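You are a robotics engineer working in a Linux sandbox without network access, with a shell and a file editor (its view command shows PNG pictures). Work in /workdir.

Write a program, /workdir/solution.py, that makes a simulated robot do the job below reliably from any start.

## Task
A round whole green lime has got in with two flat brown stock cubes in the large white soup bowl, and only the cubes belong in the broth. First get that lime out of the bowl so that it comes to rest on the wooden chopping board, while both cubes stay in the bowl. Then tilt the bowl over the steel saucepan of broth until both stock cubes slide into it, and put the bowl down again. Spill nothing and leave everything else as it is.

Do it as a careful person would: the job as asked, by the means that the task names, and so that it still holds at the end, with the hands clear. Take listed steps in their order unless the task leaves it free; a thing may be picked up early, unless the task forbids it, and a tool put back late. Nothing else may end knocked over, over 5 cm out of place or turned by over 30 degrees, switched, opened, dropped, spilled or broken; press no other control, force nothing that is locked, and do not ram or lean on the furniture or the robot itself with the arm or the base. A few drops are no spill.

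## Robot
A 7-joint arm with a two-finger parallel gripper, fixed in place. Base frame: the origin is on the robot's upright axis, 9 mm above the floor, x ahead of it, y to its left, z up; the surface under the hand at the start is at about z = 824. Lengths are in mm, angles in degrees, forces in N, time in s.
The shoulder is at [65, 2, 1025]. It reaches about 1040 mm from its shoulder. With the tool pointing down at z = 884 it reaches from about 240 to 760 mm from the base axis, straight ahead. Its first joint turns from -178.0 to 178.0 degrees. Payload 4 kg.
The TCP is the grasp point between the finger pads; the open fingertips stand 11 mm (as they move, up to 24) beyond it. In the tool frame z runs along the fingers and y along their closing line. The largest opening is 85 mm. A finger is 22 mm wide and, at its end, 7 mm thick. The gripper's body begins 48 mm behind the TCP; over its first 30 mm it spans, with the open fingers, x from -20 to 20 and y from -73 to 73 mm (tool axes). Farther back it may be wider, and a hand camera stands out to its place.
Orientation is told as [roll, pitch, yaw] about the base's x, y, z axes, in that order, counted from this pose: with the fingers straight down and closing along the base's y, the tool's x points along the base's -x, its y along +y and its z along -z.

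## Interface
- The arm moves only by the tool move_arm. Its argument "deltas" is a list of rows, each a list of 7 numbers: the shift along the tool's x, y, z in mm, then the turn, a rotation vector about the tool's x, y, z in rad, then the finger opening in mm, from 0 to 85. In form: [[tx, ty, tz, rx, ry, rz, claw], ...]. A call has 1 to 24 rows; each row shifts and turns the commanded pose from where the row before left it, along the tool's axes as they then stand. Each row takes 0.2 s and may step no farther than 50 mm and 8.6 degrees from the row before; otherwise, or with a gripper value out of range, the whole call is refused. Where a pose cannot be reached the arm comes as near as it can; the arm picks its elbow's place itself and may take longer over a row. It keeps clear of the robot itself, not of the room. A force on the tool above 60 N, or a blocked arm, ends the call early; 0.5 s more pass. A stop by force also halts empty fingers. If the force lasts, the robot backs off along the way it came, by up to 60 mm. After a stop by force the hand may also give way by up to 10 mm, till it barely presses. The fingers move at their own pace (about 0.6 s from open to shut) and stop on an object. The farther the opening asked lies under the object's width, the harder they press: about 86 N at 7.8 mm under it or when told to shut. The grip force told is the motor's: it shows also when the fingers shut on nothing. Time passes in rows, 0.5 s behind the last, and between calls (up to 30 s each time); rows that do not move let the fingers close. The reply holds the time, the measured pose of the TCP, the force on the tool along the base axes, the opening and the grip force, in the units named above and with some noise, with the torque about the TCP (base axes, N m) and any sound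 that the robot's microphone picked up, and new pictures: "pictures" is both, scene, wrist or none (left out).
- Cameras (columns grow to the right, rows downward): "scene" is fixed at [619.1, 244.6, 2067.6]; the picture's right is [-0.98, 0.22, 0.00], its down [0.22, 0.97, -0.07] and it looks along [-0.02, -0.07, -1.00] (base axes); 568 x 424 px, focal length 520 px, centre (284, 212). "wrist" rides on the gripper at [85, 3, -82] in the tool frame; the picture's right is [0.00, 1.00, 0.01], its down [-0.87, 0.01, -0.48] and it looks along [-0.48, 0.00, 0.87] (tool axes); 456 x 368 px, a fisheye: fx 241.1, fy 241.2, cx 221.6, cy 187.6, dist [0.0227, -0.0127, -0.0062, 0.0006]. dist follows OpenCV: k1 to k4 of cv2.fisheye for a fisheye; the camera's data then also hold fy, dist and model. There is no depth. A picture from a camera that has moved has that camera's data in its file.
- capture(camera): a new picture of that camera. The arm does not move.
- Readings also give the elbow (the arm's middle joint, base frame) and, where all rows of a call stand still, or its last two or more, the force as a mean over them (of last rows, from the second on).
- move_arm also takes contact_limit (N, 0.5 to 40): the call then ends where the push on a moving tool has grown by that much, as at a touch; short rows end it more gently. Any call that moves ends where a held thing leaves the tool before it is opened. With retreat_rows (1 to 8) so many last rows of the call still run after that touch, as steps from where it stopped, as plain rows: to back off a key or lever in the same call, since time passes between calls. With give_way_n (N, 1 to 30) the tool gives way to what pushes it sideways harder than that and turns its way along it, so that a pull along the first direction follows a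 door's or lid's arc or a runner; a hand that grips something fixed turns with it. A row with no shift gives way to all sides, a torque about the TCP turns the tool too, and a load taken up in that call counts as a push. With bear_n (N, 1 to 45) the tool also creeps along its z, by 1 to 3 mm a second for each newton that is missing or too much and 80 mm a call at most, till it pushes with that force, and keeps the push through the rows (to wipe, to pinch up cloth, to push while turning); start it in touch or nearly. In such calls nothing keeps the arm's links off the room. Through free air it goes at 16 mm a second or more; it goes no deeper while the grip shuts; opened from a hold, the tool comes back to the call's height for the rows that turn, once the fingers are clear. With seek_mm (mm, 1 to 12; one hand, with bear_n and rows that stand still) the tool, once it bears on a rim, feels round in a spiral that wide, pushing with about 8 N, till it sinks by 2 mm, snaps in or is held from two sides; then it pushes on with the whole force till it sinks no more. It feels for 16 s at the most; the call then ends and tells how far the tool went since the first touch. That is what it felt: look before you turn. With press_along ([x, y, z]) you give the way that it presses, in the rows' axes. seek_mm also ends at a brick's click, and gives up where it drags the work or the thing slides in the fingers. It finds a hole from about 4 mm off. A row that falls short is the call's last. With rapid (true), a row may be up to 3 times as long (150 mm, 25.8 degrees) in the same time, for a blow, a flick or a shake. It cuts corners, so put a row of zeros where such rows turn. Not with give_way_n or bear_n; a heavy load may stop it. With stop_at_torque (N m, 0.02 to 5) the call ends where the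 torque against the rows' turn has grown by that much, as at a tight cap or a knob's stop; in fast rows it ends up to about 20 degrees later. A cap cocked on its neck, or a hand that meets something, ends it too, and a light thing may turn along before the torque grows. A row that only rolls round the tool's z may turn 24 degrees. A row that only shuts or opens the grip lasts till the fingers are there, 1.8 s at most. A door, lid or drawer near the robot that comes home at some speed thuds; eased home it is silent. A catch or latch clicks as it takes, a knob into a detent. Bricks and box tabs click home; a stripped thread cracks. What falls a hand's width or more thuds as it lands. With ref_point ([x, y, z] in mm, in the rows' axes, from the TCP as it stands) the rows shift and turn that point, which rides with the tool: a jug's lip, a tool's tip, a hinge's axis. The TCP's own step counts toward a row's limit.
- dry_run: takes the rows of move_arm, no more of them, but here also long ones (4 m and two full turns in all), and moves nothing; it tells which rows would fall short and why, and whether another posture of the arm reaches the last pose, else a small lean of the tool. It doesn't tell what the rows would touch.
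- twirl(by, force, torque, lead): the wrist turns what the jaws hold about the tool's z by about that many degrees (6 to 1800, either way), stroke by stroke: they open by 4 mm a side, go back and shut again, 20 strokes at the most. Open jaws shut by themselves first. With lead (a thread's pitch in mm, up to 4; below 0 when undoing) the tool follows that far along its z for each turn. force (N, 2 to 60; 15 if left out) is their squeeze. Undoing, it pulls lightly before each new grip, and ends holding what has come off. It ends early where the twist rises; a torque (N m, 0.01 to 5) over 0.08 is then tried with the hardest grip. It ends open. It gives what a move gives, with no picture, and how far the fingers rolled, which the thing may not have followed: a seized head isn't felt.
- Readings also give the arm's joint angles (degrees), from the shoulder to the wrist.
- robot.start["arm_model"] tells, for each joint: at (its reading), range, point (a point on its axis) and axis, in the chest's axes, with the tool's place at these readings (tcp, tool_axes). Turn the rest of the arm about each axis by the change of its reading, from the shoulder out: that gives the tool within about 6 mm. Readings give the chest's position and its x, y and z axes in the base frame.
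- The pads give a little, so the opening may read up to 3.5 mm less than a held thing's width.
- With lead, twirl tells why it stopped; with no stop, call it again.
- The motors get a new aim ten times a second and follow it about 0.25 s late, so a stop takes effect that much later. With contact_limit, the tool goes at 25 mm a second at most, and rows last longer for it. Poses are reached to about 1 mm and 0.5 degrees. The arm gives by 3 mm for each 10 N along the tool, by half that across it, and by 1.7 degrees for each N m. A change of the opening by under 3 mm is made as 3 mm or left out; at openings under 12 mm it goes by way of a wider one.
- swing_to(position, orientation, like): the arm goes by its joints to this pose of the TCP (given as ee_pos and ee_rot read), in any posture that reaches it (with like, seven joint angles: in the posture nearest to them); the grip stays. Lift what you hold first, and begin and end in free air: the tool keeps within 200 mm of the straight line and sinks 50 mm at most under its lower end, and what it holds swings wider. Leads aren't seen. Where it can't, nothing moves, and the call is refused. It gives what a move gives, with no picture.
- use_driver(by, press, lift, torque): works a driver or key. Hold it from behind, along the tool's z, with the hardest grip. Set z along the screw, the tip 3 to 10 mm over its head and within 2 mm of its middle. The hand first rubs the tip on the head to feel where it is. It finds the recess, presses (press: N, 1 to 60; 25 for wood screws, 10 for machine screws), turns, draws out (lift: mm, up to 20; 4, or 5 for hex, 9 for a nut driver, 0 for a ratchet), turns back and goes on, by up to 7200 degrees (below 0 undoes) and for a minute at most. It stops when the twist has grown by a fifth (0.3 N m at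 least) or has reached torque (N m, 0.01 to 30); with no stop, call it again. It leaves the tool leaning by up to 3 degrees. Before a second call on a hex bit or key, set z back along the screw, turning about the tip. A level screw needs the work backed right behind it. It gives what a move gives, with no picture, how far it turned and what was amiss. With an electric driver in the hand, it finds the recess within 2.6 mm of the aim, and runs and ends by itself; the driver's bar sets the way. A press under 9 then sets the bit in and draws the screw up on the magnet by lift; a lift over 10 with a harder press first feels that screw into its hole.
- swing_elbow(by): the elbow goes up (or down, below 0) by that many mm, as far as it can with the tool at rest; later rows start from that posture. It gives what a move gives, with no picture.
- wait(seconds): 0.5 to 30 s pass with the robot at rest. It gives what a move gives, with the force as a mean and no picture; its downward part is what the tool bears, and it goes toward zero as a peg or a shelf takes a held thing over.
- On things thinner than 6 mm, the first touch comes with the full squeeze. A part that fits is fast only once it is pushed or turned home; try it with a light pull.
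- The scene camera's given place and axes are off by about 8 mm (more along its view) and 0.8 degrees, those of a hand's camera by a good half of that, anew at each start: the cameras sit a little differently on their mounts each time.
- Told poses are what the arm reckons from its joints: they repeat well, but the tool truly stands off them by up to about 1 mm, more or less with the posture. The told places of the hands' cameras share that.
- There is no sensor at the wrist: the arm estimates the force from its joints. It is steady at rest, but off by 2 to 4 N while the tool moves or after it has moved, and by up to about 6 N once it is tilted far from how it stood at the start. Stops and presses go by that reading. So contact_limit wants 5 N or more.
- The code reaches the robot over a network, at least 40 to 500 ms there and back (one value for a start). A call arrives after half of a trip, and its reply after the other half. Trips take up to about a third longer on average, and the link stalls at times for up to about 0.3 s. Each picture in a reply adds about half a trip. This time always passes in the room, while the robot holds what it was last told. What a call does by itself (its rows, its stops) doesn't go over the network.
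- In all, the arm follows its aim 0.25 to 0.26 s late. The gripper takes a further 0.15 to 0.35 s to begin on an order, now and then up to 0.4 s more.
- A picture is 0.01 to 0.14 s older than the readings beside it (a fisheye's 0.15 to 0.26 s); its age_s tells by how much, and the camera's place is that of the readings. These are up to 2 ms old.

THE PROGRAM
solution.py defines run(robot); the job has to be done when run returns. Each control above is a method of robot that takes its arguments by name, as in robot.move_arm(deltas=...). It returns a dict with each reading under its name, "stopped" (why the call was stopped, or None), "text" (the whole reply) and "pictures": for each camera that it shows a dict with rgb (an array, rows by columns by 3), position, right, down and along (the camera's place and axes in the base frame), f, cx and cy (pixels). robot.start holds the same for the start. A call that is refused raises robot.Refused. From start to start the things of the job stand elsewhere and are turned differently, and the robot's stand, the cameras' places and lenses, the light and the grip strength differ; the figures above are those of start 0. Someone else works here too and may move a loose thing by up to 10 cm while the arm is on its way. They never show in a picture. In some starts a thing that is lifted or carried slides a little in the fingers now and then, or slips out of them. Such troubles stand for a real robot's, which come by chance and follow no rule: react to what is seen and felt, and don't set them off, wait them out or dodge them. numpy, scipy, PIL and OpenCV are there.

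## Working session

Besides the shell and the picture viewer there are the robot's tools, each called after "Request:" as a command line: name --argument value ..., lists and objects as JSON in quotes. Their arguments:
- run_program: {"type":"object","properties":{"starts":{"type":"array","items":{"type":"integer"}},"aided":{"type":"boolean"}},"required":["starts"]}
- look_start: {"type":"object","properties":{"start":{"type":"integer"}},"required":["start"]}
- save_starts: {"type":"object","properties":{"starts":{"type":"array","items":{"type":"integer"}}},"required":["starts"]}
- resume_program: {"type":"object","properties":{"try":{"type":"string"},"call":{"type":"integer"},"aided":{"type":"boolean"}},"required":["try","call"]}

Start 0 reads:
t: 0.0
ee_pos: [367.2, 81.1, 1187.9]
ee_rot: [0.0, 0.0, 0.0]
contact_force: [0.0, 0.0, 0.0]
ft_torque: [0.0, 0.0, 0.0]
width: 85.1
grip_force: 0.1
joint angles: [117.6, -19.0, 76.1, 81.0, 19.0, 103.0, 142.1]
elbow: [130.0, -111.7, 1424.8]
chest position: [-0.1, 0.0, 1024.8]
chest axes: [[1.0, 0.0, 0.0], [0.0, 1.0, 0.0], [0.0, 0.0, 1.0]]
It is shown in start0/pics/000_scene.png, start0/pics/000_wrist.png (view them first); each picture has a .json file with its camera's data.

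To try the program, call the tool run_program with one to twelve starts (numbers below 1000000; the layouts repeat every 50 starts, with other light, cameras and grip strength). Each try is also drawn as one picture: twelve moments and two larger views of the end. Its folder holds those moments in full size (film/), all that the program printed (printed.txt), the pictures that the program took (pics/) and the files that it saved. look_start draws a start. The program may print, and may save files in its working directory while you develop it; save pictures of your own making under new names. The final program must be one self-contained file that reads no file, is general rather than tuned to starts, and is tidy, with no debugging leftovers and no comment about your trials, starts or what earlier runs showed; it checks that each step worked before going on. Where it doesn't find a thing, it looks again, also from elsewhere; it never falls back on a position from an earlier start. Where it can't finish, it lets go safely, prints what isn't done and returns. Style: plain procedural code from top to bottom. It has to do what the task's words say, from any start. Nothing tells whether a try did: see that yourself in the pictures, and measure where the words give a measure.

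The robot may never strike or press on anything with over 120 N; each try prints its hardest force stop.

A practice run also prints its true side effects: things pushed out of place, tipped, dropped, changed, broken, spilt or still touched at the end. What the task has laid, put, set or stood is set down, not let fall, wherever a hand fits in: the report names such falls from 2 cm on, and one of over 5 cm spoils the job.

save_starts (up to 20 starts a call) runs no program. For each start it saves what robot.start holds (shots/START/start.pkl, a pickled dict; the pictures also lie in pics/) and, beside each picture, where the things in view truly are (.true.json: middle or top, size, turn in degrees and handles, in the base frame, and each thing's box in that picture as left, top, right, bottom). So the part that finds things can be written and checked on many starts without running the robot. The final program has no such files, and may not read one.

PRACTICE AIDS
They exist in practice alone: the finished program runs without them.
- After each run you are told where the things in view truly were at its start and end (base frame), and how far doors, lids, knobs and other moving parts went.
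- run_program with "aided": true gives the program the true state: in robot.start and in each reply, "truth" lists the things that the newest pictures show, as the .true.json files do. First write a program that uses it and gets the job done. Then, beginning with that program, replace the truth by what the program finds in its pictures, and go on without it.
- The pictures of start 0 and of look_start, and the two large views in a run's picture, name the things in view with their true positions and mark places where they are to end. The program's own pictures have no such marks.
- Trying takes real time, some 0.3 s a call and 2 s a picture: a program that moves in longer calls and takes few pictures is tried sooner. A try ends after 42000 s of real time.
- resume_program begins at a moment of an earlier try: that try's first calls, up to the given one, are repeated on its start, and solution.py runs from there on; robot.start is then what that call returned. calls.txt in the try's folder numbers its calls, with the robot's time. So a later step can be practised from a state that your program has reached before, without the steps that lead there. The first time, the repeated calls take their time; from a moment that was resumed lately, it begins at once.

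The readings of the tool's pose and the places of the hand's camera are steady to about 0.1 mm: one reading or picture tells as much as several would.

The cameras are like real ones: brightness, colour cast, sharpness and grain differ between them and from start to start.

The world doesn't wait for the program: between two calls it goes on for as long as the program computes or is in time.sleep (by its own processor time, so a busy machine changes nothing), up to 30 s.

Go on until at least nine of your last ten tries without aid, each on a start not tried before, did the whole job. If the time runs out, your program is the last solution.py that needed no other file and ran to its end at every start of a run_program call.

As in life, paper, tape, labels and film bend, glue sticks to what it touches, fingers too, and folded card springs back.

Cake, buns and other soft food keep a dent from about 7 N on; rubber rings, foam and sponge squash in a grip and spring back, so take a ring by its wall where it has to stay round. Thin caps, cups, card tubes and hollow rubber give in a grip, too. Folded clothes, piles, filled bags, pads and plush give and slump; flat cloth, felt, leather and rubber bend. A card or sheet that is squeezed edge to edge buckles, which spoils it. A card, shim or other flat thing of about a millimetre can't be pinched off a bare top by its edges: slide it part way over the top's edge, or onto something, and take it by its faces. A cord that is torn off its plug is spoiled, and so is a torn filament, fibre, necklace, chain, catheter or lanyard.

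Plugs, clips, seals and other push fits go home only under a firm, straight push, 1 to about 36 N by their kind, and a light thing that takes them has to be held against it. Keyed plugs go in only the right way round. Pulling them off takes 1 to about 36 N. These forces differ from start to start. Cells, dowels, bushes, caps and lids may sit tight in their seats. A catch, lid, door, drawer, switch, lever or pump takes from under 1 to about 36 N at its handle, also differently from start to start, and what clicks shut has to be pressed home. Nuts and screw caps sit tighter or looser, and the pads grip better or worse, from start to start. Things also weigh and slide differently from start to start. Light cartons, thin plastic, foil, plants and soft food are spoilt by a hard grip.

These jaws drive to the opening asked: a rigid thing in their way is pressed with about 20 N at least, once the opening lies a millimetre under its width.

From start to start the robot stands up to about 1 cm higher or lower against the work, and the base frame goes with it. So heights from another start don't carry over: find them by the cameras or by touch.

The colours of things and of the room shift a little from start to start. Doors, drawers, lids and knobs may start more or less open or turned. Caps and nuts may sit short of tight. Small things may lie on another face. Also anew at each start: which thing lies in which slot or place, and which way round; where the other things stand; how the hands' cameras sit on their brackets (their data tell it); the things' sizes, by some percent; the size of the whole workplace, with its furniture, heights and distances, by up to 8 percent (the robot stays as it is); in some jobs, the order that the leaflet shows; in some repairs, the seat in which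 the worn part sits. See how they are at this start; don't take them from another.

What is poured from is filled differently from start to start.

View /workdir/start0/pics/000_scene.png

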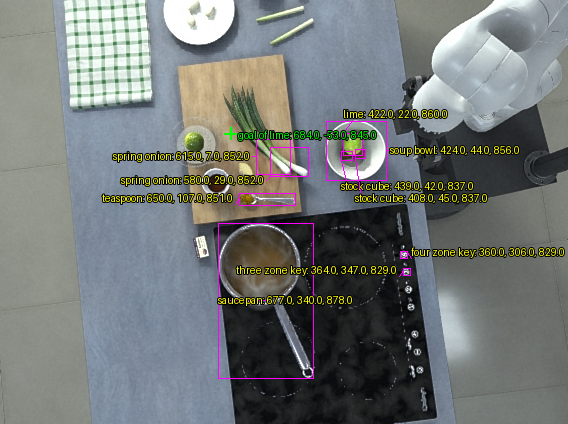

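View /workdir/start0/pics/000_wrist.png

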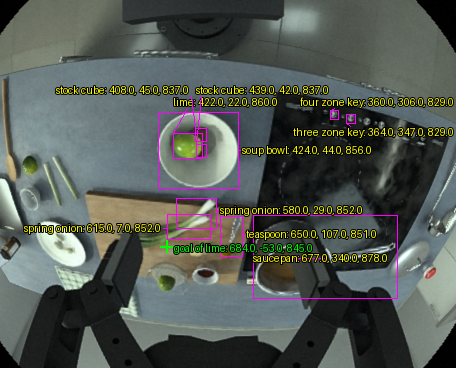

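```bash
cd /workdir; ls -laR . | head -50; cat start0/pics/*.json; nproc; python3 -c "import cv2, scipy, numpy; print(cv2.__version__, scipy.__version__, numpy.__version__)"; pip list 2>/dev/null
```

```text
.:
total 16
drwxr-xr-x  4 agent agent 4096 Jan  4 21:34 .
drwxr-xr-x 22 root  root  4096 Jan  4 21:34 ..
drwxr-xr-x  2 agent agent 4096 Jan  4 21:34 pics
drwxr-xr-x  3 agent agent 4096 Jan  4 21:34 start0

./pics:
total 8
drwxr-xr-x 2 agent agent 4096 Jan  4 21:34 .
drwxr-xr-x 4 agent agent 4096 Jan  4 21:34 ..

./start0:
total 12
drwxr-xr-x 3 agent agent 4096 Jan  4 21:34 .
drwxr-xr-x 4 agent agent 4096 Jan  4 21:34 ..
drwxr-xr-x 2 agent agent 4096 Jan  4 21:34 pics

./start0/pics:
total 620
drwxr-xr-x 2 agent agent   4096 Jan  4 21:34 .
drwxr-xr-x 3 agent agent   4096 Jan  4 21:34 ..
-rw-r--r-- 1 agent agent    195 Jan  1  1970 000_scene.json
-rw-r--r-- 1 agent agent 361062 Jan  1  1970 000_scene.png
-rw-r--r-- 1 agent agent    271 Jan  1  1970 000_wrist.json
-rw-r--r-- 1 agent agent 252059 Jan  1  1970 000_wrist.png
{"position": [619.1, 244.6, 2067.6], "right": [-0.9753, 0.2207, 0.0], "down": [0.2201, 0.9728, -0.0723], "along": [-0.016, -0.0705, -0.9974], "f": 519.7, "cx": 284.0, "cy": 212.0, "age_s": 0.023}{"position": [282.2, 84.3, 1270.5], "right": [-0.0028, 1.0, -0.0093], "down": [0.8748, 0.0069, 0.4844], "along": [0.4844, -0.0068, -0.8748], "f": 241.1, "cx": 221.6, "cy": 187.6, "fy": 241.2, "dist": [0.0227, -0.0127, -0.0062, 0.0006], "model": "fisheye", "age_s": 0.252}2
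4.12.0 1.16.1 2.3.5
```

Request:
save_starts --starts '[0,1,2,3,4,5,6,7,8,9,10,11,12,13,14,15,16,17,18,19]'

```text
shots/0: start.pkl, pics/000_scene.true.json, pics/000_wrist.true.json
shots/1: start.pkl, pics/000_scene.true.json, pics/000_wrist.true.json
shots/2: start.pkl, pics/000_scene.true.json, pics/000_wrist.true.json
shots/3: start.pkl, pics/000_scene.true.json, pics/000_wrist.true.json
shots/4: start.pkl, pics/000_scene.true.json, pics/000_wrist.true.json
shots/5: start.pkl, pics/000_scene.true.json, pics/000_wrist.true.json
shots/6: start.pkl, pics/000_scene.true.json, pics/000_wrist.true.json
shots/7: start.pkl, pics/000_scene.true.json, pics/000_wrist.true.json
shots/8: start.pkl, pics/000_scene.true.json, pics/000_wrist.true.json
shots/9: start.pkl, pics/000_scene.true.json, pics/000_wrist.true.json
shots/10: start.pkl, pics/000_scene.true.json, pics/000_wrist.true.json
shots/11: start.pkl, pics/000_scene.true.json, pics/000_wrist.true.json
shots/12: start.pkl, pics/000_scene.true.json, pics/000_wrist.true.json
shots/13: start.pkl, pics/000_scene.true.json, pics/000_wrist.true.json
shots/14: start.pkl, pics/000_scene.true.json, pics/000_wrist.true.json
shots/15: start.pkl, pics/000_scene.true.json, pics/000_wrist.true.json
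shots/16: start.pkl, pics/000_scene.true.json, pics/000_wrist.true.json
shots/17: start.pkl, pics/000_scene.true.json, pics/000_wrist.true.json
shots/18: start.pkl, pics/000_scene.true.json, pics/000_wrist.true.json
shots/19: start.pkl, pics/000_scene.true.json, pics/000_wrist.true.json
```

```bash
cd /workdir; ls -R shots/0; cat shots/0/pics/000_scene.true.json; echo; cat shots/0/pics/000_wrist.true.json; python3 -c "
import pickle
d=pickle.load(open('shots/0/start.pkl','rb'))
for k,v in d.items():
    if k!='pictures': print(k,v)
for c,p in d['pictures'].items():
    print(c,{k:(v if k!='rgb' else (v.shape,v.dtype)) for k,v in p.items()})
"
```

```text
shots/0:
pics
start.pkl

shots/0/pics:
000_scene.json
000_scene.png
000_scene.true.json
000_wrist.json
000_wrist.png
000_wrist.true.json
{"time_s": 0.0, "things": [{"name": "lime", "centre": [422.0, 22.0, 860.0], "size": [54.0, 44.0, 43.0], "yaw": -96.0, "tilt": 33, "foot_top_z": [827.0, 893.0], "box": [343, 133, 362, 155]}, {"name": "chopping board", "top": [684.0, -53.0, 845.0], "size": [370.0, 241.0], "yaw": -96.0}, {"name": "soup bowl", "centre": [424.0, 44.0, 856.0], "size": [139.0, 137.0, 63.0], "yaw": -96.0, "tilt": 0, "foot_top_z": [824.0, 887.0], "box": [326, 121, 386, 180]}, {"name": "saucepan", "centre": [677.0, 340.0, 878.0], "size": [362.0, 182.0, 98.0], "yaw": 102.0, "tilt": 0, "foot_top_z": [829.0, 927.0], "handles": [[659.0, 424.0, 913.0]], "box": [218, 223, 313, 378]}, {"name": "stock cube", "centre": [439.0, 42.0, 837.0], "size": [19.0, 23.0, 11.0], "yaw": -96.0, "tilt": 0, "foot_top_z": [832.0, 842.0], "box": [341, 151, 352, 160]}, {"name": "stock cube", "centre": [408.0, 45.0, 837.0], "size": [19.0, 23.0, 11.0], "yaw": -95.0, "tilt": 0, "foot_top_z": [832.0, 842.0], "box": [355, 149, 365, 158]}, {"name":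 "spring onion", "centre": [580.0, 29.0, 852.0], "size": [79.0, 85.0, 15.0], "yaw": -96.0, "tilt": 0, "foot_top_z": [845.0, 860.0], "box": [270, 147, 308, 176]}, {"name": "spring onion", "centre": [615.0, 7.0, 852.0], "size": [96.0, 78.0, 15.0], "yaw": -96.0, "tilt": 0, "foot_top_z": [845.0, 860.0], "box": [256, 139, 290, 174]}, {"name": "four zone key", "centre": [360.0, 306.0, 829.0], "handles": [[360.0, 306.0, 830.0]], "moves": "slides", "axis": [0.0, 0.0, -1.0], "now": -0.0, "shut_open": [0.0, 1.0], "box": [400, 251, 407, 258]}, {"name": "teaspoon", "centre": [650.0, 107.0, 851.0], "size": [131.0, 28.0, 13.0], "yaw": -16.0, "tilt": 0, "foot_top_z": [845.0, 858.0], "box": [239, 193, 295, 205]}, {"name": "three zone key", "centre": [364.0, 347.0, 829.0], "handles": [[364.0, 347.0, 830.0]], "moves": "slides", "axis": [0.0, 0.0, -1.0], "now": -0.0, "shut_open": [0.0, 1.0], "box": [403, 268, 410, 275]}]}
{"time_s": 0.0, "things": [{"name": "lime", "centre": [422.0, 22.0, 860.0], "size": [54.0, 44.0, 43.0], "yaw": -96.0, "tilt": 33, "foot_top_z": [827.0, 893.0], "box": [173, 133, 202, 158]}, {"name": "chopping board", "top": [684.0, -53.0, 845.0], "size": [370.0, 241.0], "yaw": -96.0}, {"name": "soup bowl", "centre": [424.0, 44.0, 856.0], "size": [139.0, 137.0, 63.0], "yaw": -96.0, "tilt": 0, "foot_top_z": [824.0, 887.0], "box": [158, 112, 238, 188]}, {"name": "saucepan", "centre": [677.0, 340.0, 878.0], "size": [362.0, 182.0, 98.0], "yaw": 102.0, "tilt": 0, "foot_top_z": [829.0, 927.0], "handles": [[659.0, 424.0, 913.0]], "box": [253, 215, 397, 298]}, {"name": "stock cube", "centre": [439.0, 42.0, 837.0], "size": [19.0, 23.0, 11.0], "yaw": -96.0, "tilt": 0, "foot_top_z": [832.0, 842.0], "box": [196, 144, 206, 157]}, {"name": "stock cube", "centre": [408.0, 45.0, 837.0], "size":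 [19.0, 23.0, 11.0], "yaw": -95.0, "tilt": 0, "foot_top_z": [832.0, 842.0], "box": [195, 128, 206, 141]}, {"name": "spring onion", "centre": [580.0, 29.0, 852.0], "size": [79.0, 85.0, 15.0], "yaw": -96.0, "tilt": 0, "foot_top_z": [845.0, 860.0], "box": [176, 198, 216, 228]}, {"name": "spring onion", "centre": [615.0, 7.0, 852.0], "size": [96.0, 78.0, 15.0], "yaw": -96.0, "tilt": 0, "foot_top_z": [845.0, 860.0], "box": [167, 214, 210, 239]}, {"name": "four zone key", "centre": [360.0, 306.0, 829.0], "handles": [[360.0, 306.0, 830.0]], "moves": "slides", "axis": [0.0, 0.0, -1.0], "now": -0.0, "shut_open": [0.0, 1.0], "box": [330, 110, 338, 119]}, {"name": "teaspoon", "centre": [650.0, 107.0, 851.0], "size": [131.0, 28.0, 13.0], "yaw": -16.0, "tilt": 0, "foot_top_z": [845.0, 858.0], "box": [220, 216, 242, 256]}, {"name": "three zone key", "centre": [364.0, 347.0, 829.0], "handles": [[364.0, 347.0, 830.0]], "moves": "slides", "axis": [0.0, 0.0, -1.0], "now": -0.0, "shut_open": [0.0, 1.0], "box": [346, 114, 355, 123]}]}stopped None
text t: 0.0
ee_pos: [367.2, 81.1, 1187.9]
ee_rot: [0.0, 0.0, 0.0]
contact_force: [0.0, 0.0, 0.0]
ft_torque: [0.0, 0.0, 0.0]
width: 85.1
grip_force: 0.1
joint angles: [117.6, -19.0, 76.1, 81.0, 19.0, 103.0, 142.1]
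elbow: [130.0, -111.7, 1424.8]
chest position: [-0.1, 0.0, 1024.8]
chest axes: [[1.0, 0.0, 0.0], [0.0, 1.0, 0.0], [0.0, 0.0, 1.0]]
t 0.0
ee_pos [367.2, 81.1, 1187.9]
ee_rot [0.0, 0.0, 0.0]
contact_force [0.0, 0.0, 0.0]
ft_torque [0.0, 0.0, 0.0]
width 85.1
grip_force 0.1
joint angles [117.6, -19.0, 76.1, 81.0, 19.0, 103.0, 142.1]
elbow [130.0, -111.7, 1424.8]
chest position [-0.1, 0.0, 1024.8]
chest axes [[1.0, 0.0, 0.0], [0.0, 1.0, 0.0], [0.0, 0.0, 1.0]]
arm_model {'at': [117.62, -19.05, 76.05, 81.0, 18.97, 103.03, 142.08], 'range': [[-175.0, 175.0], [-126.0, 126.0], [-175.0, 175.0], [2.0, 145.0], [-175.0, 175.0], [-117.0, 117.0], [-175.0, 175.0]], 'point': [[60.0, 0.0, -128.4], [64.8, 2.5, 0.0], [102.2, -55.4, 198.9], [130.0, -111.7, 399.7], [286.1, 17.5, 448.8], [367.4, 81.0, 472.7], [367.3, 81.2, 305.2]], 'axis': [[0.0, 0.0, 1.0], [-0.886, -0.4636, 0.0], [-0.1513, 0.2891, -0.9453], [-0.6389, 0.7011, 0.3167], [-0.7687, -0.5986, -0.2255], [-0.6144, 0.789, 0.0001], [0.0, -0.0001, 1.0]], 'slides': [False, False, False, False, False, False, False], 'tcp': [367.3, 81.2, 163.2], 'tool_axes': [[-1.0, 0.0002, 0.0], [0.0002, 1.0, 0.0001], [0.0, 0.0001, -1.0]]}
scene {'position': array([ 619.1,  244.6, 2067.6]), 'right': array([-0.9753,  0.2207,  0.    ]), 'down': array([ 0.2201,  0.9728, -0.0723]), 'along': array([-0.016 , -0.0705, -0.9974]), 'f': 519.7, 'cx': 284.0, 'cy': 212.0, 'age_s': 0.023, 'rgb': ((424, 568, 3), dtype('uint8'))}
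wrist {'position': array([ 282.2,   84.3, 1270.5]), 'right': array([-0.0028,  1.    , -0.0093]), 'down': array([0.8748, 0.0069, 0.4844]), 'along': array([ 0.4844, -0.0068, -0.8748]), 'f': 241.1, 'cx': 221.6, 'cy': 187.6, 'fy': 241.2, 'dist': array([ 0.0227, -0.0127, -0.0062,  0.0006]), 'model': 'fisheye', 'age_s': 0.252, 'rgb': ((368, 456, 3), dtype('uint8'))}
```

```bash
cd /workdir; mkdir -p v; cat > mont.py <<'E'
import pickle,sys,numpy as np,cv2
def load(s): return pickle.load(open(f'shots/{s}/start.pkl','rb'))
if __name__=='__main__':
    cam=sys.argv[1]; ss=list(map(int,sys.argv[3:]))
    ims=[]
    for s in ss:
        im=np.array(load(s)['pictures'][cam]['rgb'])[:,:,::-1].copy()
        cv2.putText(im,str(s),(5,20),0,0.7,(0,0,255),2); ims.append(im)
    while len(ims)%3: ims.append(ims[0]*0)
    cv2.imwrite(sys.argv[2],np.vstack([np.hstack(ims[i:i+3]) for i in range(0,len(ims),3)]))
E
python3 mont.py scene v/a.png 0 1 2 3 4 5 6 7 8; python3 mont.py scene v/b.png 9 10 11 12 13 14 15 16 17; python3 mont.py wrist v/c.png 0 1 2 3 4 5 6 7 8
```

```text
(no output)
```

View /workdir/v/a.png

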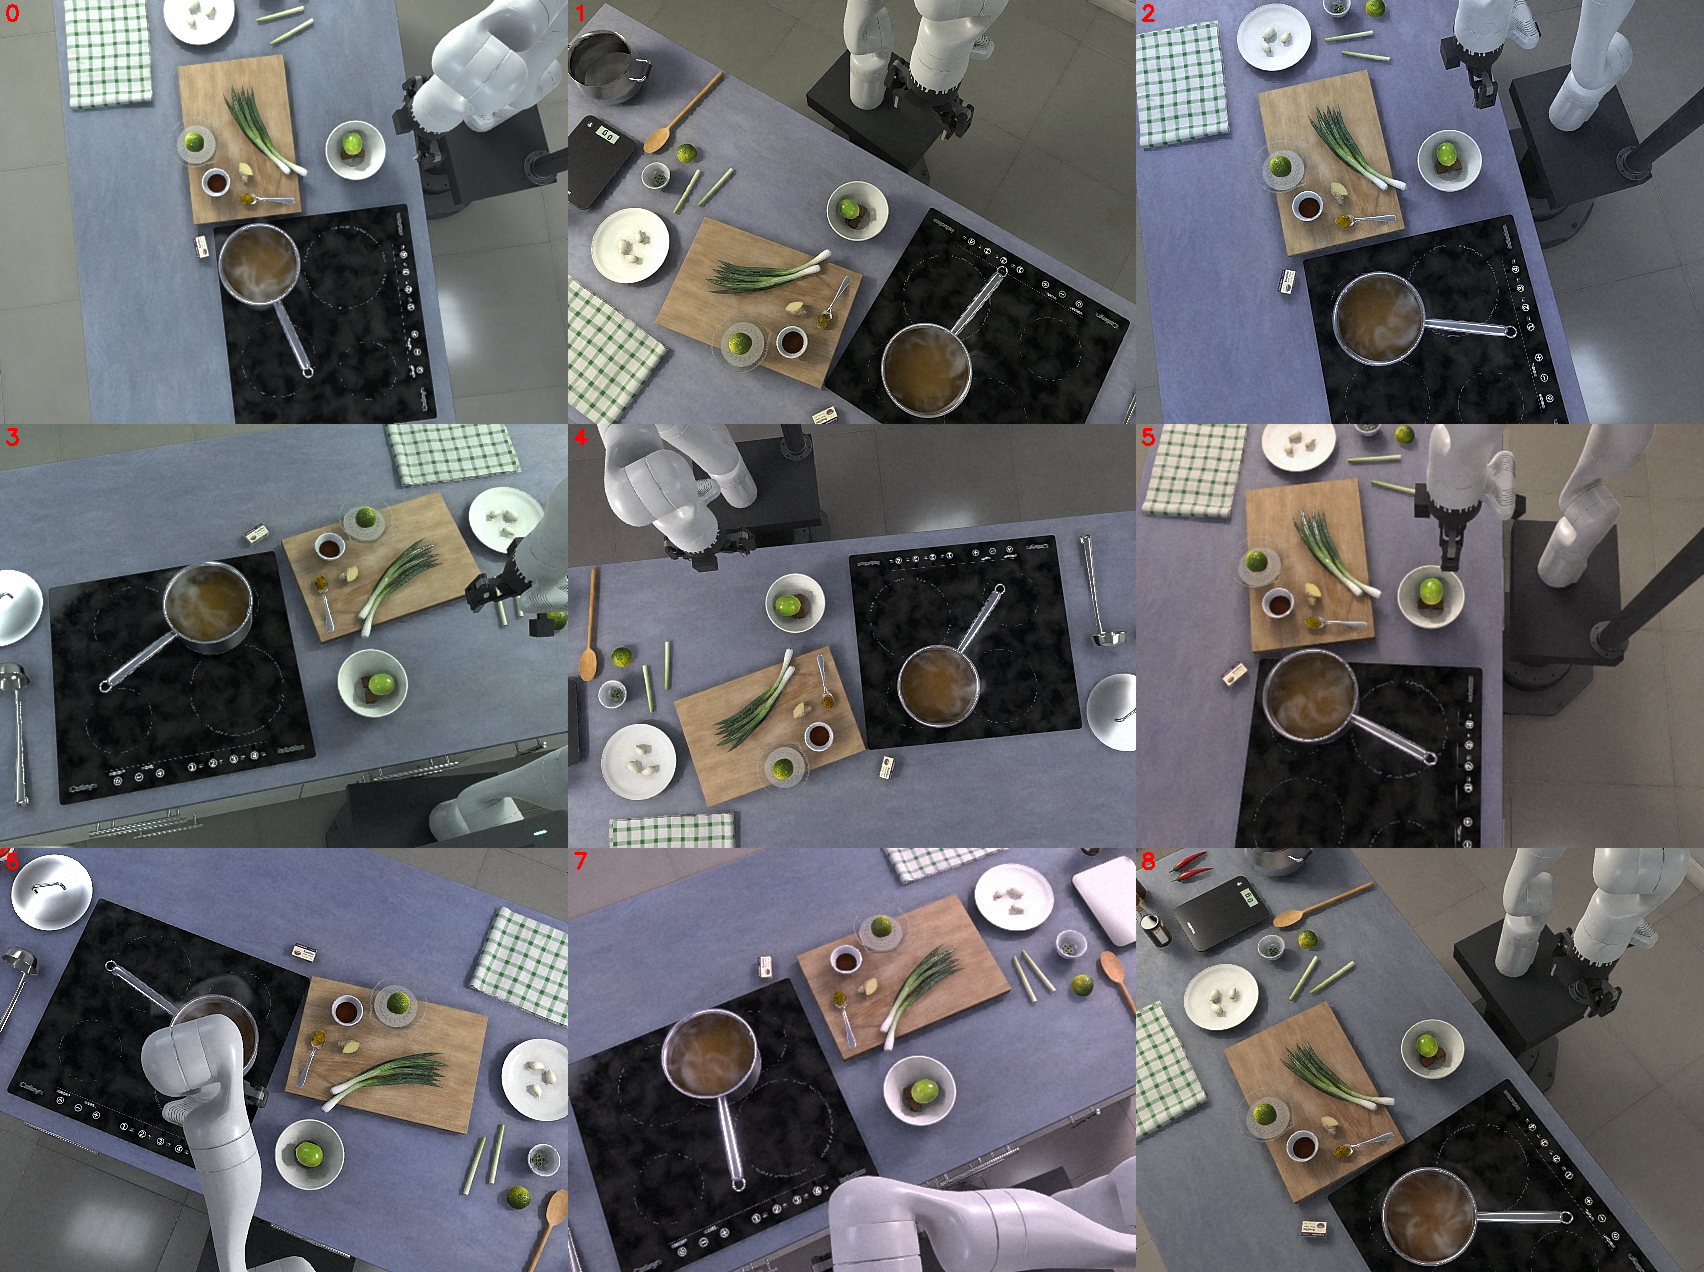

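View /workdir/v/b.png

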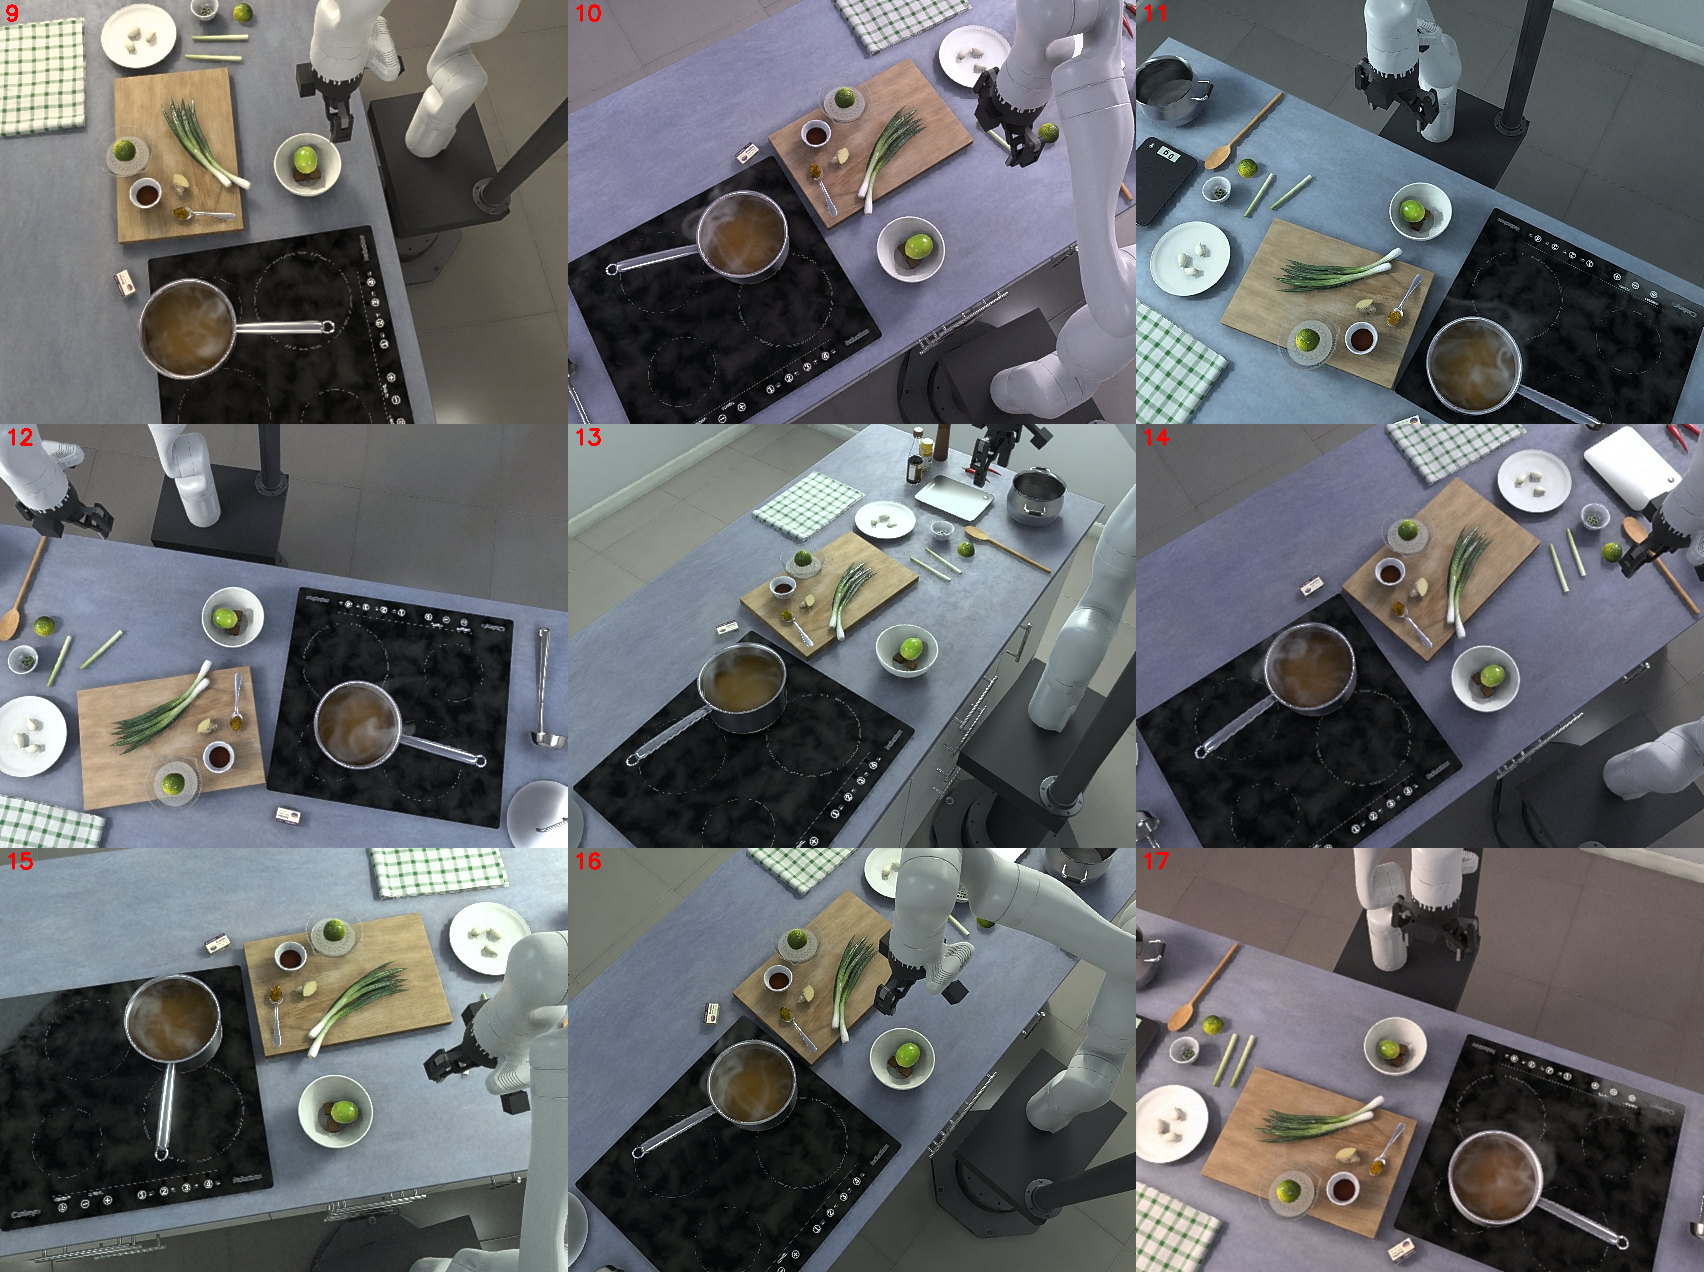

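View /workdir/v/c.png

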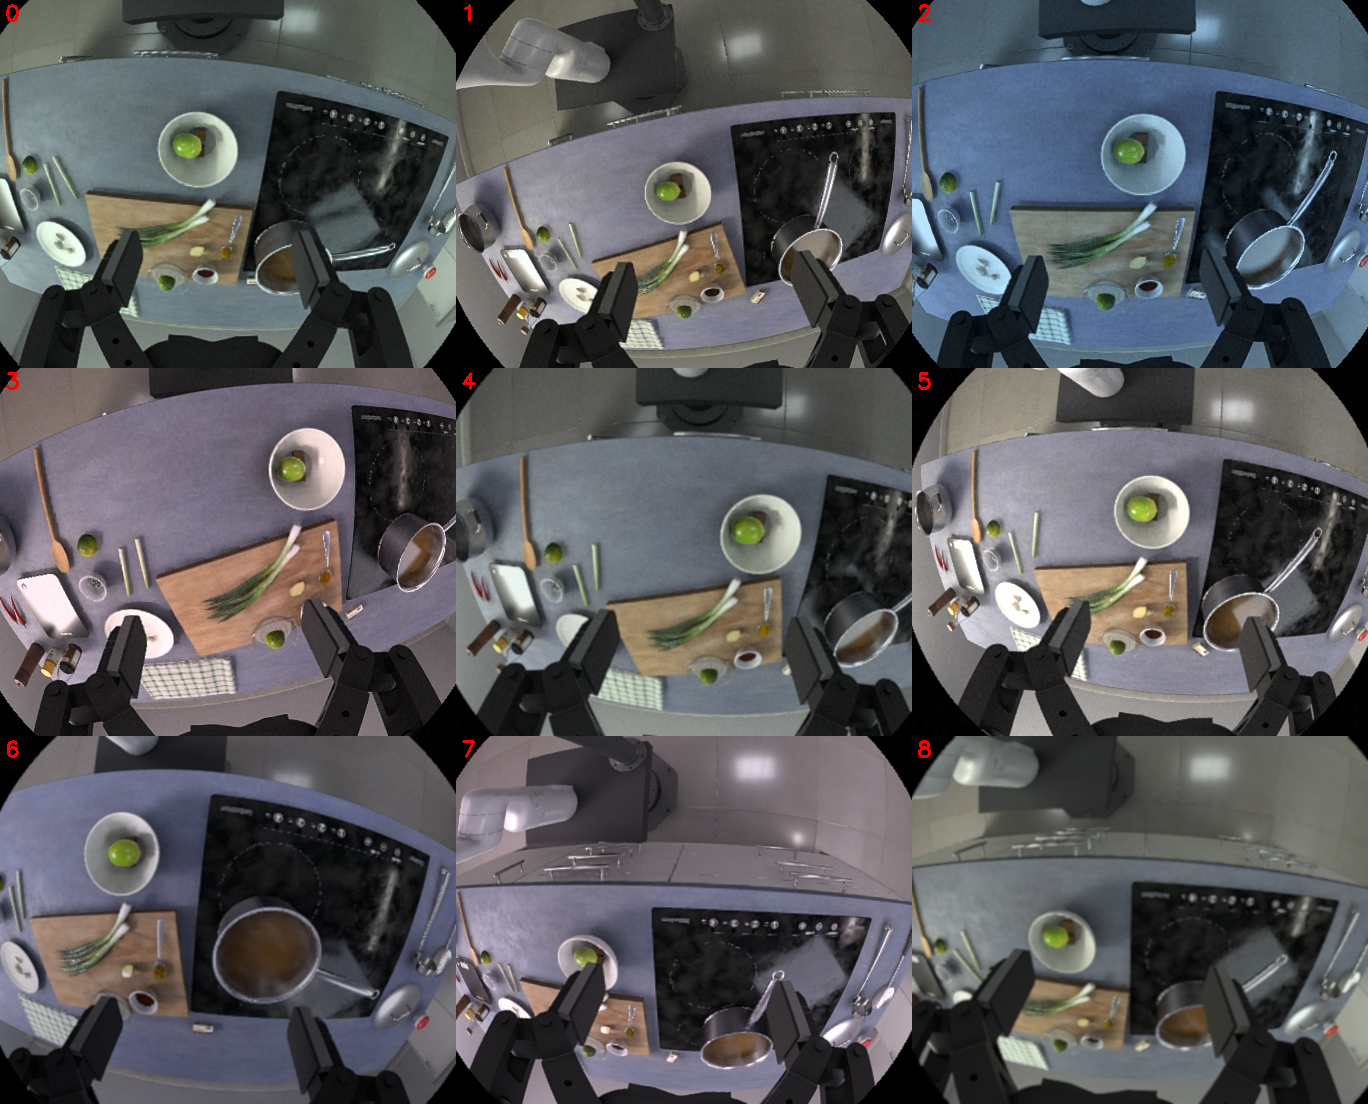

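```bash
cd /workdir; cat > stats.py <<'E'
import json,numpy as np
from mont import load
for s in range(20):
    d=load(s)
    T=json.load(open(f'shots/{s}/pics/000_scene.true.json'))['things']
    T2=json.load(open(f'shots/{s}/pics/000_wrist.true.json'))['things']
    print('==',s,d['ee_pos'],d['ee_rot'],d['joint angles'],d['chest position'],'cam',d['pictures']['scene']['position'],d['pictures']['scene']['f'], 'wr', np.round(d['pictures']['wrist']['position']-d['ee_pos'],1),d['pictures']['wrist']['along'],d['pictures']['wrist']['f'])
    for t in T+[t for t in T2 if t['name'] not in [u['name'] for u in T]]:
        if t['name'] in('lime','chopping board','soup bowl','saucepan','stock cube'):
            print('   ',t['name'][:8],t.get('centre',t.get('top')),t['size'],t['yaw'],t.get('tilt'),t.get('foot_top_z'),t.get('handles',''))
E
python3 stats.py | sed 's/\.0\b//g'
```

```text
== 0 [367.2, 81.1, 1187.9] [0, 0, 0] [117.6, -19, 76.1, 81, 19, 103, 142.1] [-0.1, 0, 1024.8] cam [ 619.1  244.6 2067.6] 519.7 wr [-85.    3.2  82.6] [ 0.4844 -0.0068 -0.8748] 241.1
    lime [422, 22, 860] [54, 44, 43] -96 33 [827, 893] 
    chopping [684, -53, 845] [370, 241] -96 None None 
    soup bow [424, 44, 856] [139, 137, 63] -96 0 [824, 887] 
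    saucepan [677, 340, 878] [362, 182, 98] 102 0 [829, 927] [[659, 424, 913]]
    stock cu [439, 42, 837] [19, 23, 11] -96 0 [832, 842] 
    stock cu [408, 45, 837] [19, 23, 11] -95 0 [832, 842] 
== 1 [273.4, 258.3, 1264.3] [0, -0.1, 0] [53, 6.6, 3.5, 58.8, -0.4, 114.6, 130.3] [0.1, -0.1, 1024.7] cam [ 660.2  404.9 2048.4] 537.7 wr [-80.4  -1.9  82.4] [ 0.3586 -0.0366 -0.9328] 235
    lime [376, 189, 871] [50, 41, 40] -84 16 [845, 898] 
    chopping [656, 162, 858] [370, 241] -72 None None 
    soup bow [373, 211, 869] [139, 137, 63] -83 0 [837, 900] 
    saucepan [466, 532, 891] [362, 182, 98] 178 0 [842, 940] [[380, 535, 926]]
    stock cu [389, 215, 850] [19, 23, 11] -84 0 [845, 855] 
    stock cu [357, 211, 850] [19, 23, 11] -83 0 [845, 855] 
== 2 [373.2, 46, 1203.6] [0, 0, 0] [110.4, -16.8, 77.8, 77.9, 17, 105.1, 151.4] [-0, -0.1, 1025.1] cam [ 577.1  430.9 2041. ] 551.1 wr [-82.1   3.2  77.8] [ 0.3932  0.0567 -0.9177] 249.5
    lime [404, 59, 874] [53, 43, 42] -94 13 [848, 901] 
    chopping [662, -9, 859] [376, 245] -93 None None 
    soup bow [405, 83, 870] [141, 139, 64] -93 0 [838, 902] 
    saucepan [556, 404, 893] [368, 185, 100] 158 0 [843, 943] [[475, 437, 929]]
    stock cu [421, 83, 851] [20, 24, 11] -94 0 [846, 857] 
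    stock cu [389, 85, 851] [20, 24, 11] -93 0 [846, 857] 
== 3 [376.6, -10.7, 1247.9] [-0.4, -0.2, -0.3] [111.6, -22.1, 75.6, 67.6, 24.3, 116, 153.8] [0, -0.1, 1024.8] cam [  38.1  366.5 2115.9] 582.5 wr [-82.4   0.   77.8] [ 0.4125  0.0587 -0.9091] 241
    lime [345, 141, 916] [54, 44, 43] -84 15 [888, 945] 
    chopping [637, 96, 901] [387, 252] -75 None None 
    soup bow [342, 165, 913] [145, 143, 66] -84 0 [880, 945] 
    saucepan [478, 568, 936] [378, 190, 102] 129 0 [885, 987] [[422, 638, 973]]
    stock cu [359, 168, 893] [20, 24, 11] -84 0 [887, 899] 
    stock cu [325, 164, 893] [20, 24, 11] -83 0 [887, 899] 
== 4 [374.3, 41.3, 1233.7] [0, -0.2, 0.1] [111, -12.2, 85.4, 71.1, 12.9, 109.3, 158.7] [-0.2, 0, 1025] cam [ 645.8  259.5 2165.4] 517.6 wr [-78.3  -0.5  77.2] [ 0.4033 -0.0537 -0.9134] 238
    lime [427, 117, 905] [61, 50, 48] -91 14 [873, 936] 
    chopping [711, 39, 887] [384, 250] -77 None None 
    soup bow [427, 139, 899] [144, 142, 65] -91 0 [866, 931] 
    saucepan [592, 507, 922] [375, 188, 101] 140 0 [871, 972] [[524, 564, 958]]
    stock cu [445, 143, 879] [20, 24, 11] -91 0 [874, 885] 
    stock cu [410, 144, 879] [20, 24, 11] -89 0 [874, 885] 
== 5 [333.1, 174.8, 1218.1] [0, 0, 0] [31.9, 2.8, -0.5, 71.9, 0, 105.2, 147.6] [0.2, 0.1, 1024.9] cam [ 356.2  579.9 1994.4] 569.8 wr [-84.1  -4.2  81.1] [ 0.3966 -0.0584 -0.9162] 228.4
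    lime [358, 124, 872] [59, 48, 46] -86 30 [836, 907] 
    chopping [634, 60, 854] [370, 241] -80 None None 
    soup bow [358, 145, 865] [139, 136, 63] -89 0 [834, 897] 
    saucepan [496, 409, 887] [361, 181, 98] 155 0 [839, 936] [[419, 445, 923]]
    stock cu [374, 145, 847] [19, 23, 11] -89 0 [841, 852] 
    stock cu [342, 145, 847] [19, 23, 11] -89 0 [841, 852] 
== 6 [402.6, 222.2, 1241.8] [0, -0.1, -0.1] [31.2, 16.5, -2.7, 50.5, 0.9, 112.9, 146.5] [-0.2, -0.1, 1024.9] cam [ 331.1   97.8 2155.2] 582.5 wr [-76.2   3.4  75.9] [ 0.385   0.0396 -0.922 ] 235.5
    lime [352, 50, 916] [58, 48, 46] -95 0 [893, 939] 
    chopping [614, -53, 895] [384, 250] -86 None None 
    soup bow [352, 50, 907] [144, 142, 65] -95 0 [874, 940] 
    saucepan [548, 399, 930] [376, 189, 102] 72 0 [879, 981] [[577, 484, 967]]
    stock cu [336, 52, 888] [20, 24, 11] -95 0 [882, 893] 
== 7 [149.2, 345, 1229.7] [0.1, 0, 0] [75.7, 7.8, 0.4, 64.2, 0, 108, 104.7] [0, -0, 1025] cam [ 138.   362.6 2046.2] 582.5 wr [-82.9   0.   81.6] [ 0.4339 -0.0453 -0.8998] 248.8
    lime [393, 119, 896] [56, 46, 45] -81 29 [861, 931] 
    chopping [663, 57, 884] [379, 247] -87 None None 
    soup bow [393, 135, 895] [142, 140, 64] -87 0 [863, 927] 
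    saucepan [509, 504, 918] [371, 186, 100] 175 0 [868, 968] [[421, 511, 954]]
    stock cu [406, 147, 876] [20, 24, 11] -100 0 [871, 881] 
    stock cu [378, 145, 876] [20, 24, 11] -68 0 [871, 881] 
== 8 [225.3, 301.1, 1211.2] [0, 0, 0.1] [62.9, 5.2, 2.3, 70.6, -0.2, 104.2, 119.3] [0, 0, 1024.6] cam [ 691.2  559.7 2054.3] 562.3 wr [-80.    3.5  78.1] [ 0.4643  0.0708 -0.8828] 235.9
    lime [415, 141, 882] [54, 44, 43] -89 18 [853, 911] 
    chopping [693, 103, 867] [374, 243] -92 None None 
    soup bow [414, 162, 878] [140, 138, 64] -87 0 [847, 910] 
    saucepan [532, 514, 901] [365, 184, 99] 148 0 [851, 950] [[458, 560, 936]]
    stock cu [431, 167, 859] [20, 23, 11] -89 0 [854, 865] 
    stock cu [396, 165, 859] [20, 23, 11] -87 0 [854, 865] 
== 9 [355.9, 120.3, 1206.7] [0.1, 0.1, -0.1] [14.7, 2.1, -7.5, 74.9, 0.2, 103.2, 157.7] [-0, 0.1, 1024.8] cam [ 516.4  538.6 1996.2] 574.8 wr [-77.9  -5.5  82.2] [ 0.3995  0.0131 -0.9167] 236.2
    lime [370, 56, 881] [58, 48, 46] -93 15 [850, 911] 
    chopping [642, -26, 864] [372, 242] -94 None None 
    soup bow [371, 77, 875] [139, 137, 63] -92 0 [844, 907] 
    saucepan [569, 386, 897] [363, 183, 98] 169 0 [848, 947] [[485, 402, 933]]
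    stock cu [388, 82, 856] [20, 23, 11] -92 0 [851, 862] 
    stock cu [354, 83, 856] [20, 23, 11] -89 0 [851, 862] 
== 10 [10, -376.1, 1237.3] [0, 0, -0.1] [-89.1, 11.5, 12.2, 58.3, -2.5, 110.5, -79.9] [-0, -0.1, 1024.8] cam [ 398.6 -105.1 2058.3] 582.5 wr [-78.2  -3.6  78.8] [ 0.4611 -0.0202 -0.8871] 224.1
    lime [120, -345, 875] [59, 49, 47] -175 10 [846, 904] 
    chopping [95, -624, 856] [375, 244] -173 None None 
    soup bow [143, -343, 867] [141, 138, 64] -175 0 [836, 899] 
    saucepan [532, -526, 890] [366, 184, 99] -9 0 [840, 939] [[618, -540, 926]]
    stock cu [146, -359, 848] [20, 23, 11] -175 0 [843, 854] 
    stock cu [143, -327, 848] [20, 23, 11] -173 0 [843, 854] 
== 11 [366.8, 81.9, 1246.8] [0, 0.1, 0] [129.8, -23.5, 74.7, 67.6, 25.4, 116.6, 135.6] [-0.2, -0.1, 1024.8] cam [ 835.9  396.  2036.2] 553 wr [-79.6  -1.   83.3] [ 0.366   0.0098 -0.9305] 245.3
    lime [372, 106, 889] [59, 48, 47] -88 31 [854, 924] 
    chopping [632, 48, 871] [375, 244] -81 None None 
    soup bow [371, 128, 882] [141, 138, 64] -89 0 [850, 914] 
    saucepan [613, 478, 905] [366, 184, 99] 93 0 [855, 954] [[608, 565, 940]]
    stock cu [387, 128, 863] [20, 23, 11] -89 0 [858, 869] 
    stock cu [355, 127, 863] [20, 23, 11] -89 0 [858, 869] 
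== 12 [363.2, -98.8, 1255.3] [0, 0, 0] [18.9, 3.6, 41.8, 64.8, -2.6, 112.5, -158.1] [0.1, -0, 1024.7] cam [ 722.   311.2 2166.2] 559.1 wr [-80.8  -3.4  79.1] [ 0.4758  0.0201 -0.8794] 232.7
    lime [394, 134, 904] [57, 46, 45] -90 16 [874, 934] 
    chopping [679, 57, 888] [381, 248] -73 None None 
    soup bow [394, 156, 899] [143, 141, 65] -91 0 [867, 932] 
    saucepan [610, 556, 922] [372, 187, 101] 82 0 [872, 973] [[623, 644, 958]]
    stock cu [412, 160, 880] [20, 24, 11] -92 0 [875, 886] 
    stock cu [377, 160, 880] [20, 24, 11] -88 0 [875, 886] 
== 13 [366.8, -83.3, 1216.8] [0, 0, 0] [4.5, 1.5, 20.9, 73.7, -0.5, 105, -163.7] [-0.2, 0.1, 1024.7] cam [ -36.4  825.4 1825.9] 549.7 wr [-85.2  -3.1  83.3] [ 0.4784  0.0304 -0.8776] 236.5
    lime [367, 136, 864] [55, 45, 44] -86 10 [838, 891] 
    chopping [651, 92, 847] [369, 240] -96 None None 
    soup bow [365, 159, 858] [138, 136, 63] -86 0 [827, 890] 
    saucepan [568, 551, 880] [360, 181, 98] 88 0 [832, 929] [[572, 637, 916]]
    stock cu [382, 160, 840] [19, 23, 11] -87 0 [834, 845] 
    stock cu [349, 158, 840] [19, 23, 11] -85 0 [834, 845] 
== 14 [365.3, -90, 1215.9] [0, -0.1, -0.1] [3.8, 1.4, 21.4, 73.9, -0.5, 104.7, -162.6] [0, 0, 1024.9] cam [ 171.4  467.3 2099.1] 582.5 wr [-81.7  -3.9  77.2] [ 0.4674  0.0109 -0.884 ] 231.4
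    lime [384, 166, 885] [53, 44, 42] -86 16 [857, 912] 
    chopping [673, 118, 870] [382, 249] -73 None None 
    soup bow [382, 189, 881] [143, 141, 65] -85 0 [849, 914] 
    saucepan [562, 586, 904] [373, 187, 101] 101 0 [854, 955] [[545, 673, 940]]
    stock cu [398, 192, 862] [20, 24, 11] -86 0 [857, 868] 
    stock cu [365, 189, 862] [20, 24, 11] -84 0 [857, 868] 
== 15 [373.1, -47, 1244.5] [0, 0, 0] [40.2, 2.6, 53.4, 68.1, -2.3, 110.4, -167.6] [-0.2, -0, 1024.7] cam [ 198.   279.  2054.2] 582.5 wr [-77.2   0.   82. ] [ 0.46    0.071  -0.8851] 229.2
    lime [422, 90, 910] [54, 44, 43] -99 24 [878, 942] 
    chopping [703, -3, 897] [390, 254] -95 None None 
    soup bow [423, 112, 909] [146, 144, 66] -97 0 [876, 942] 
    saucepan [596, 400, 932] [381, 191, 103] 163 0 [880, 984] [[509, 426, 969]]
    stock cu [442, 115, 889] [20, 24, 11] -100 0 [883, 895] 
    stock cu [405, 118, 889] [20, 24, 11] -96 0 [883, 895] 
== 16 [396, 177.9, 1216.2] [-0.1, 0.1, -0.2] [11.7, 12.2, -22.6, 62.3, 4.9, 106.5, 147.4] [-0, -0, 1024.6] cam [ 182.7  548.7 2050.4] 558.3 wr [-81.7  -0.1  78.6] [ 0.4432  0.0097 -0.8964] 225.8
    lime [376, 157, 889] [58, 47, 46] -89 14 [859, 919] 
    chopping [652, 112, 872] [377, 245] -92 None None 
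    soup bow [376, 179, 883] [141, 139, 64] -89 0 [851, 915] 
    saucepan [593, 526, 906] [368, 185, 100] 76 0 [856, 956] [[614, 611, 942]]
    stock cu [393, 183, 864] [20, 24, 11] -89 0 [859, 870] 
    stock cu [359, 182, 864] [20, 24, 11] -86 0 [859, 870] 
== 17 [315, 205.9, 1229.6] [0, 0, -0.2] [36.9, 3.8, -2, 68.7, 0.1, 107.4, 141] [-0, -0, 1024.8] cam [ 860.4  382.4 2036.6] 565.4 wr [-81.    2.2  79.9] [ 0.3672  0.007  -0.9301] 217.1
    lime [376, 123, 871] [51, 42, 41] -92 36 [839, 903] 
    chopping [644, 45, 861] [375, 244] -90 None None 
    soup bow [375, 141, 872] [141, 139, 64] -91 0 [840, 904] 
    saucepan [606, 523, 894] [366, 184, 99] 81 0 [845, 944] [[620, 609, 930]]
    stock cu [391, 149, 853] [20, 23, 11] -96 0 [847, 858] 
    stock cu [360, 150, 853] [20, 23, 11] -86 0 [847, 858] 
== 18 [372.7, 54.4, 1239.4] [0, -0.1, -0.1] [122, -22.2, 75.3, 69.6, 23.7, 114.3, 142.4] [-0.1, -0, 1024.8] cam [ 593.4  265.2 2105.7] 582.5 wr [-78.4   0.2  81.6] [ 0.4265  0.0528 -0.903 ] 248.7
    lime [377, 91, 914] [60, 49, 47] -94 0 [891, 938] 
    chopping [650, -27, 893] [383, 250] -98 None None 
    soup bow [377, 91, 905] [144, 142, 65] -94 0 [872, 937] 
    saucepan [555, 346, 928] [375, 188, 101] -155 0 [877, 978] [[474, 308, 964]]
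    stock cu [394, 90, 885] [20, 24, 11] -94 0 [880, 891] 
    stock cu [361, 92, 885] [20, 24, 11] -94 0 [880, 891] 
== 19 [357.3, -118.4, 1227.9] [0, 0, 0.1] [3.2, 2.1, 26.9, 71, -1, 107.1, -156.5] [-0.1, 0, 1024.9] cam [ 379.3 -320.9 2074. ] 501.4 wr [-77.5  -0.6  78.3] [ 0.5043  0.0628 -0.8613] 233.5
    lime [161, -337, 862] [54, 44, 43] -165 15 [833, 891] 
    chopping [114, -615, 851] [370, 241] -175 None None 
    soup bow [178, -342, 862] [139, 137, 63] -175 0 [831, 894] 
    saucepan [507, -493, 884] [361, 182, 98] 19 0 [835, 933] [[589, -465, 919]]
    stock cu [189, -356, 843] [19, 23, 11] 170 0 [838, 849] 
    stock cu [190, -330, 843] [19, 23, 11] -164 0 [838, 849] 
```

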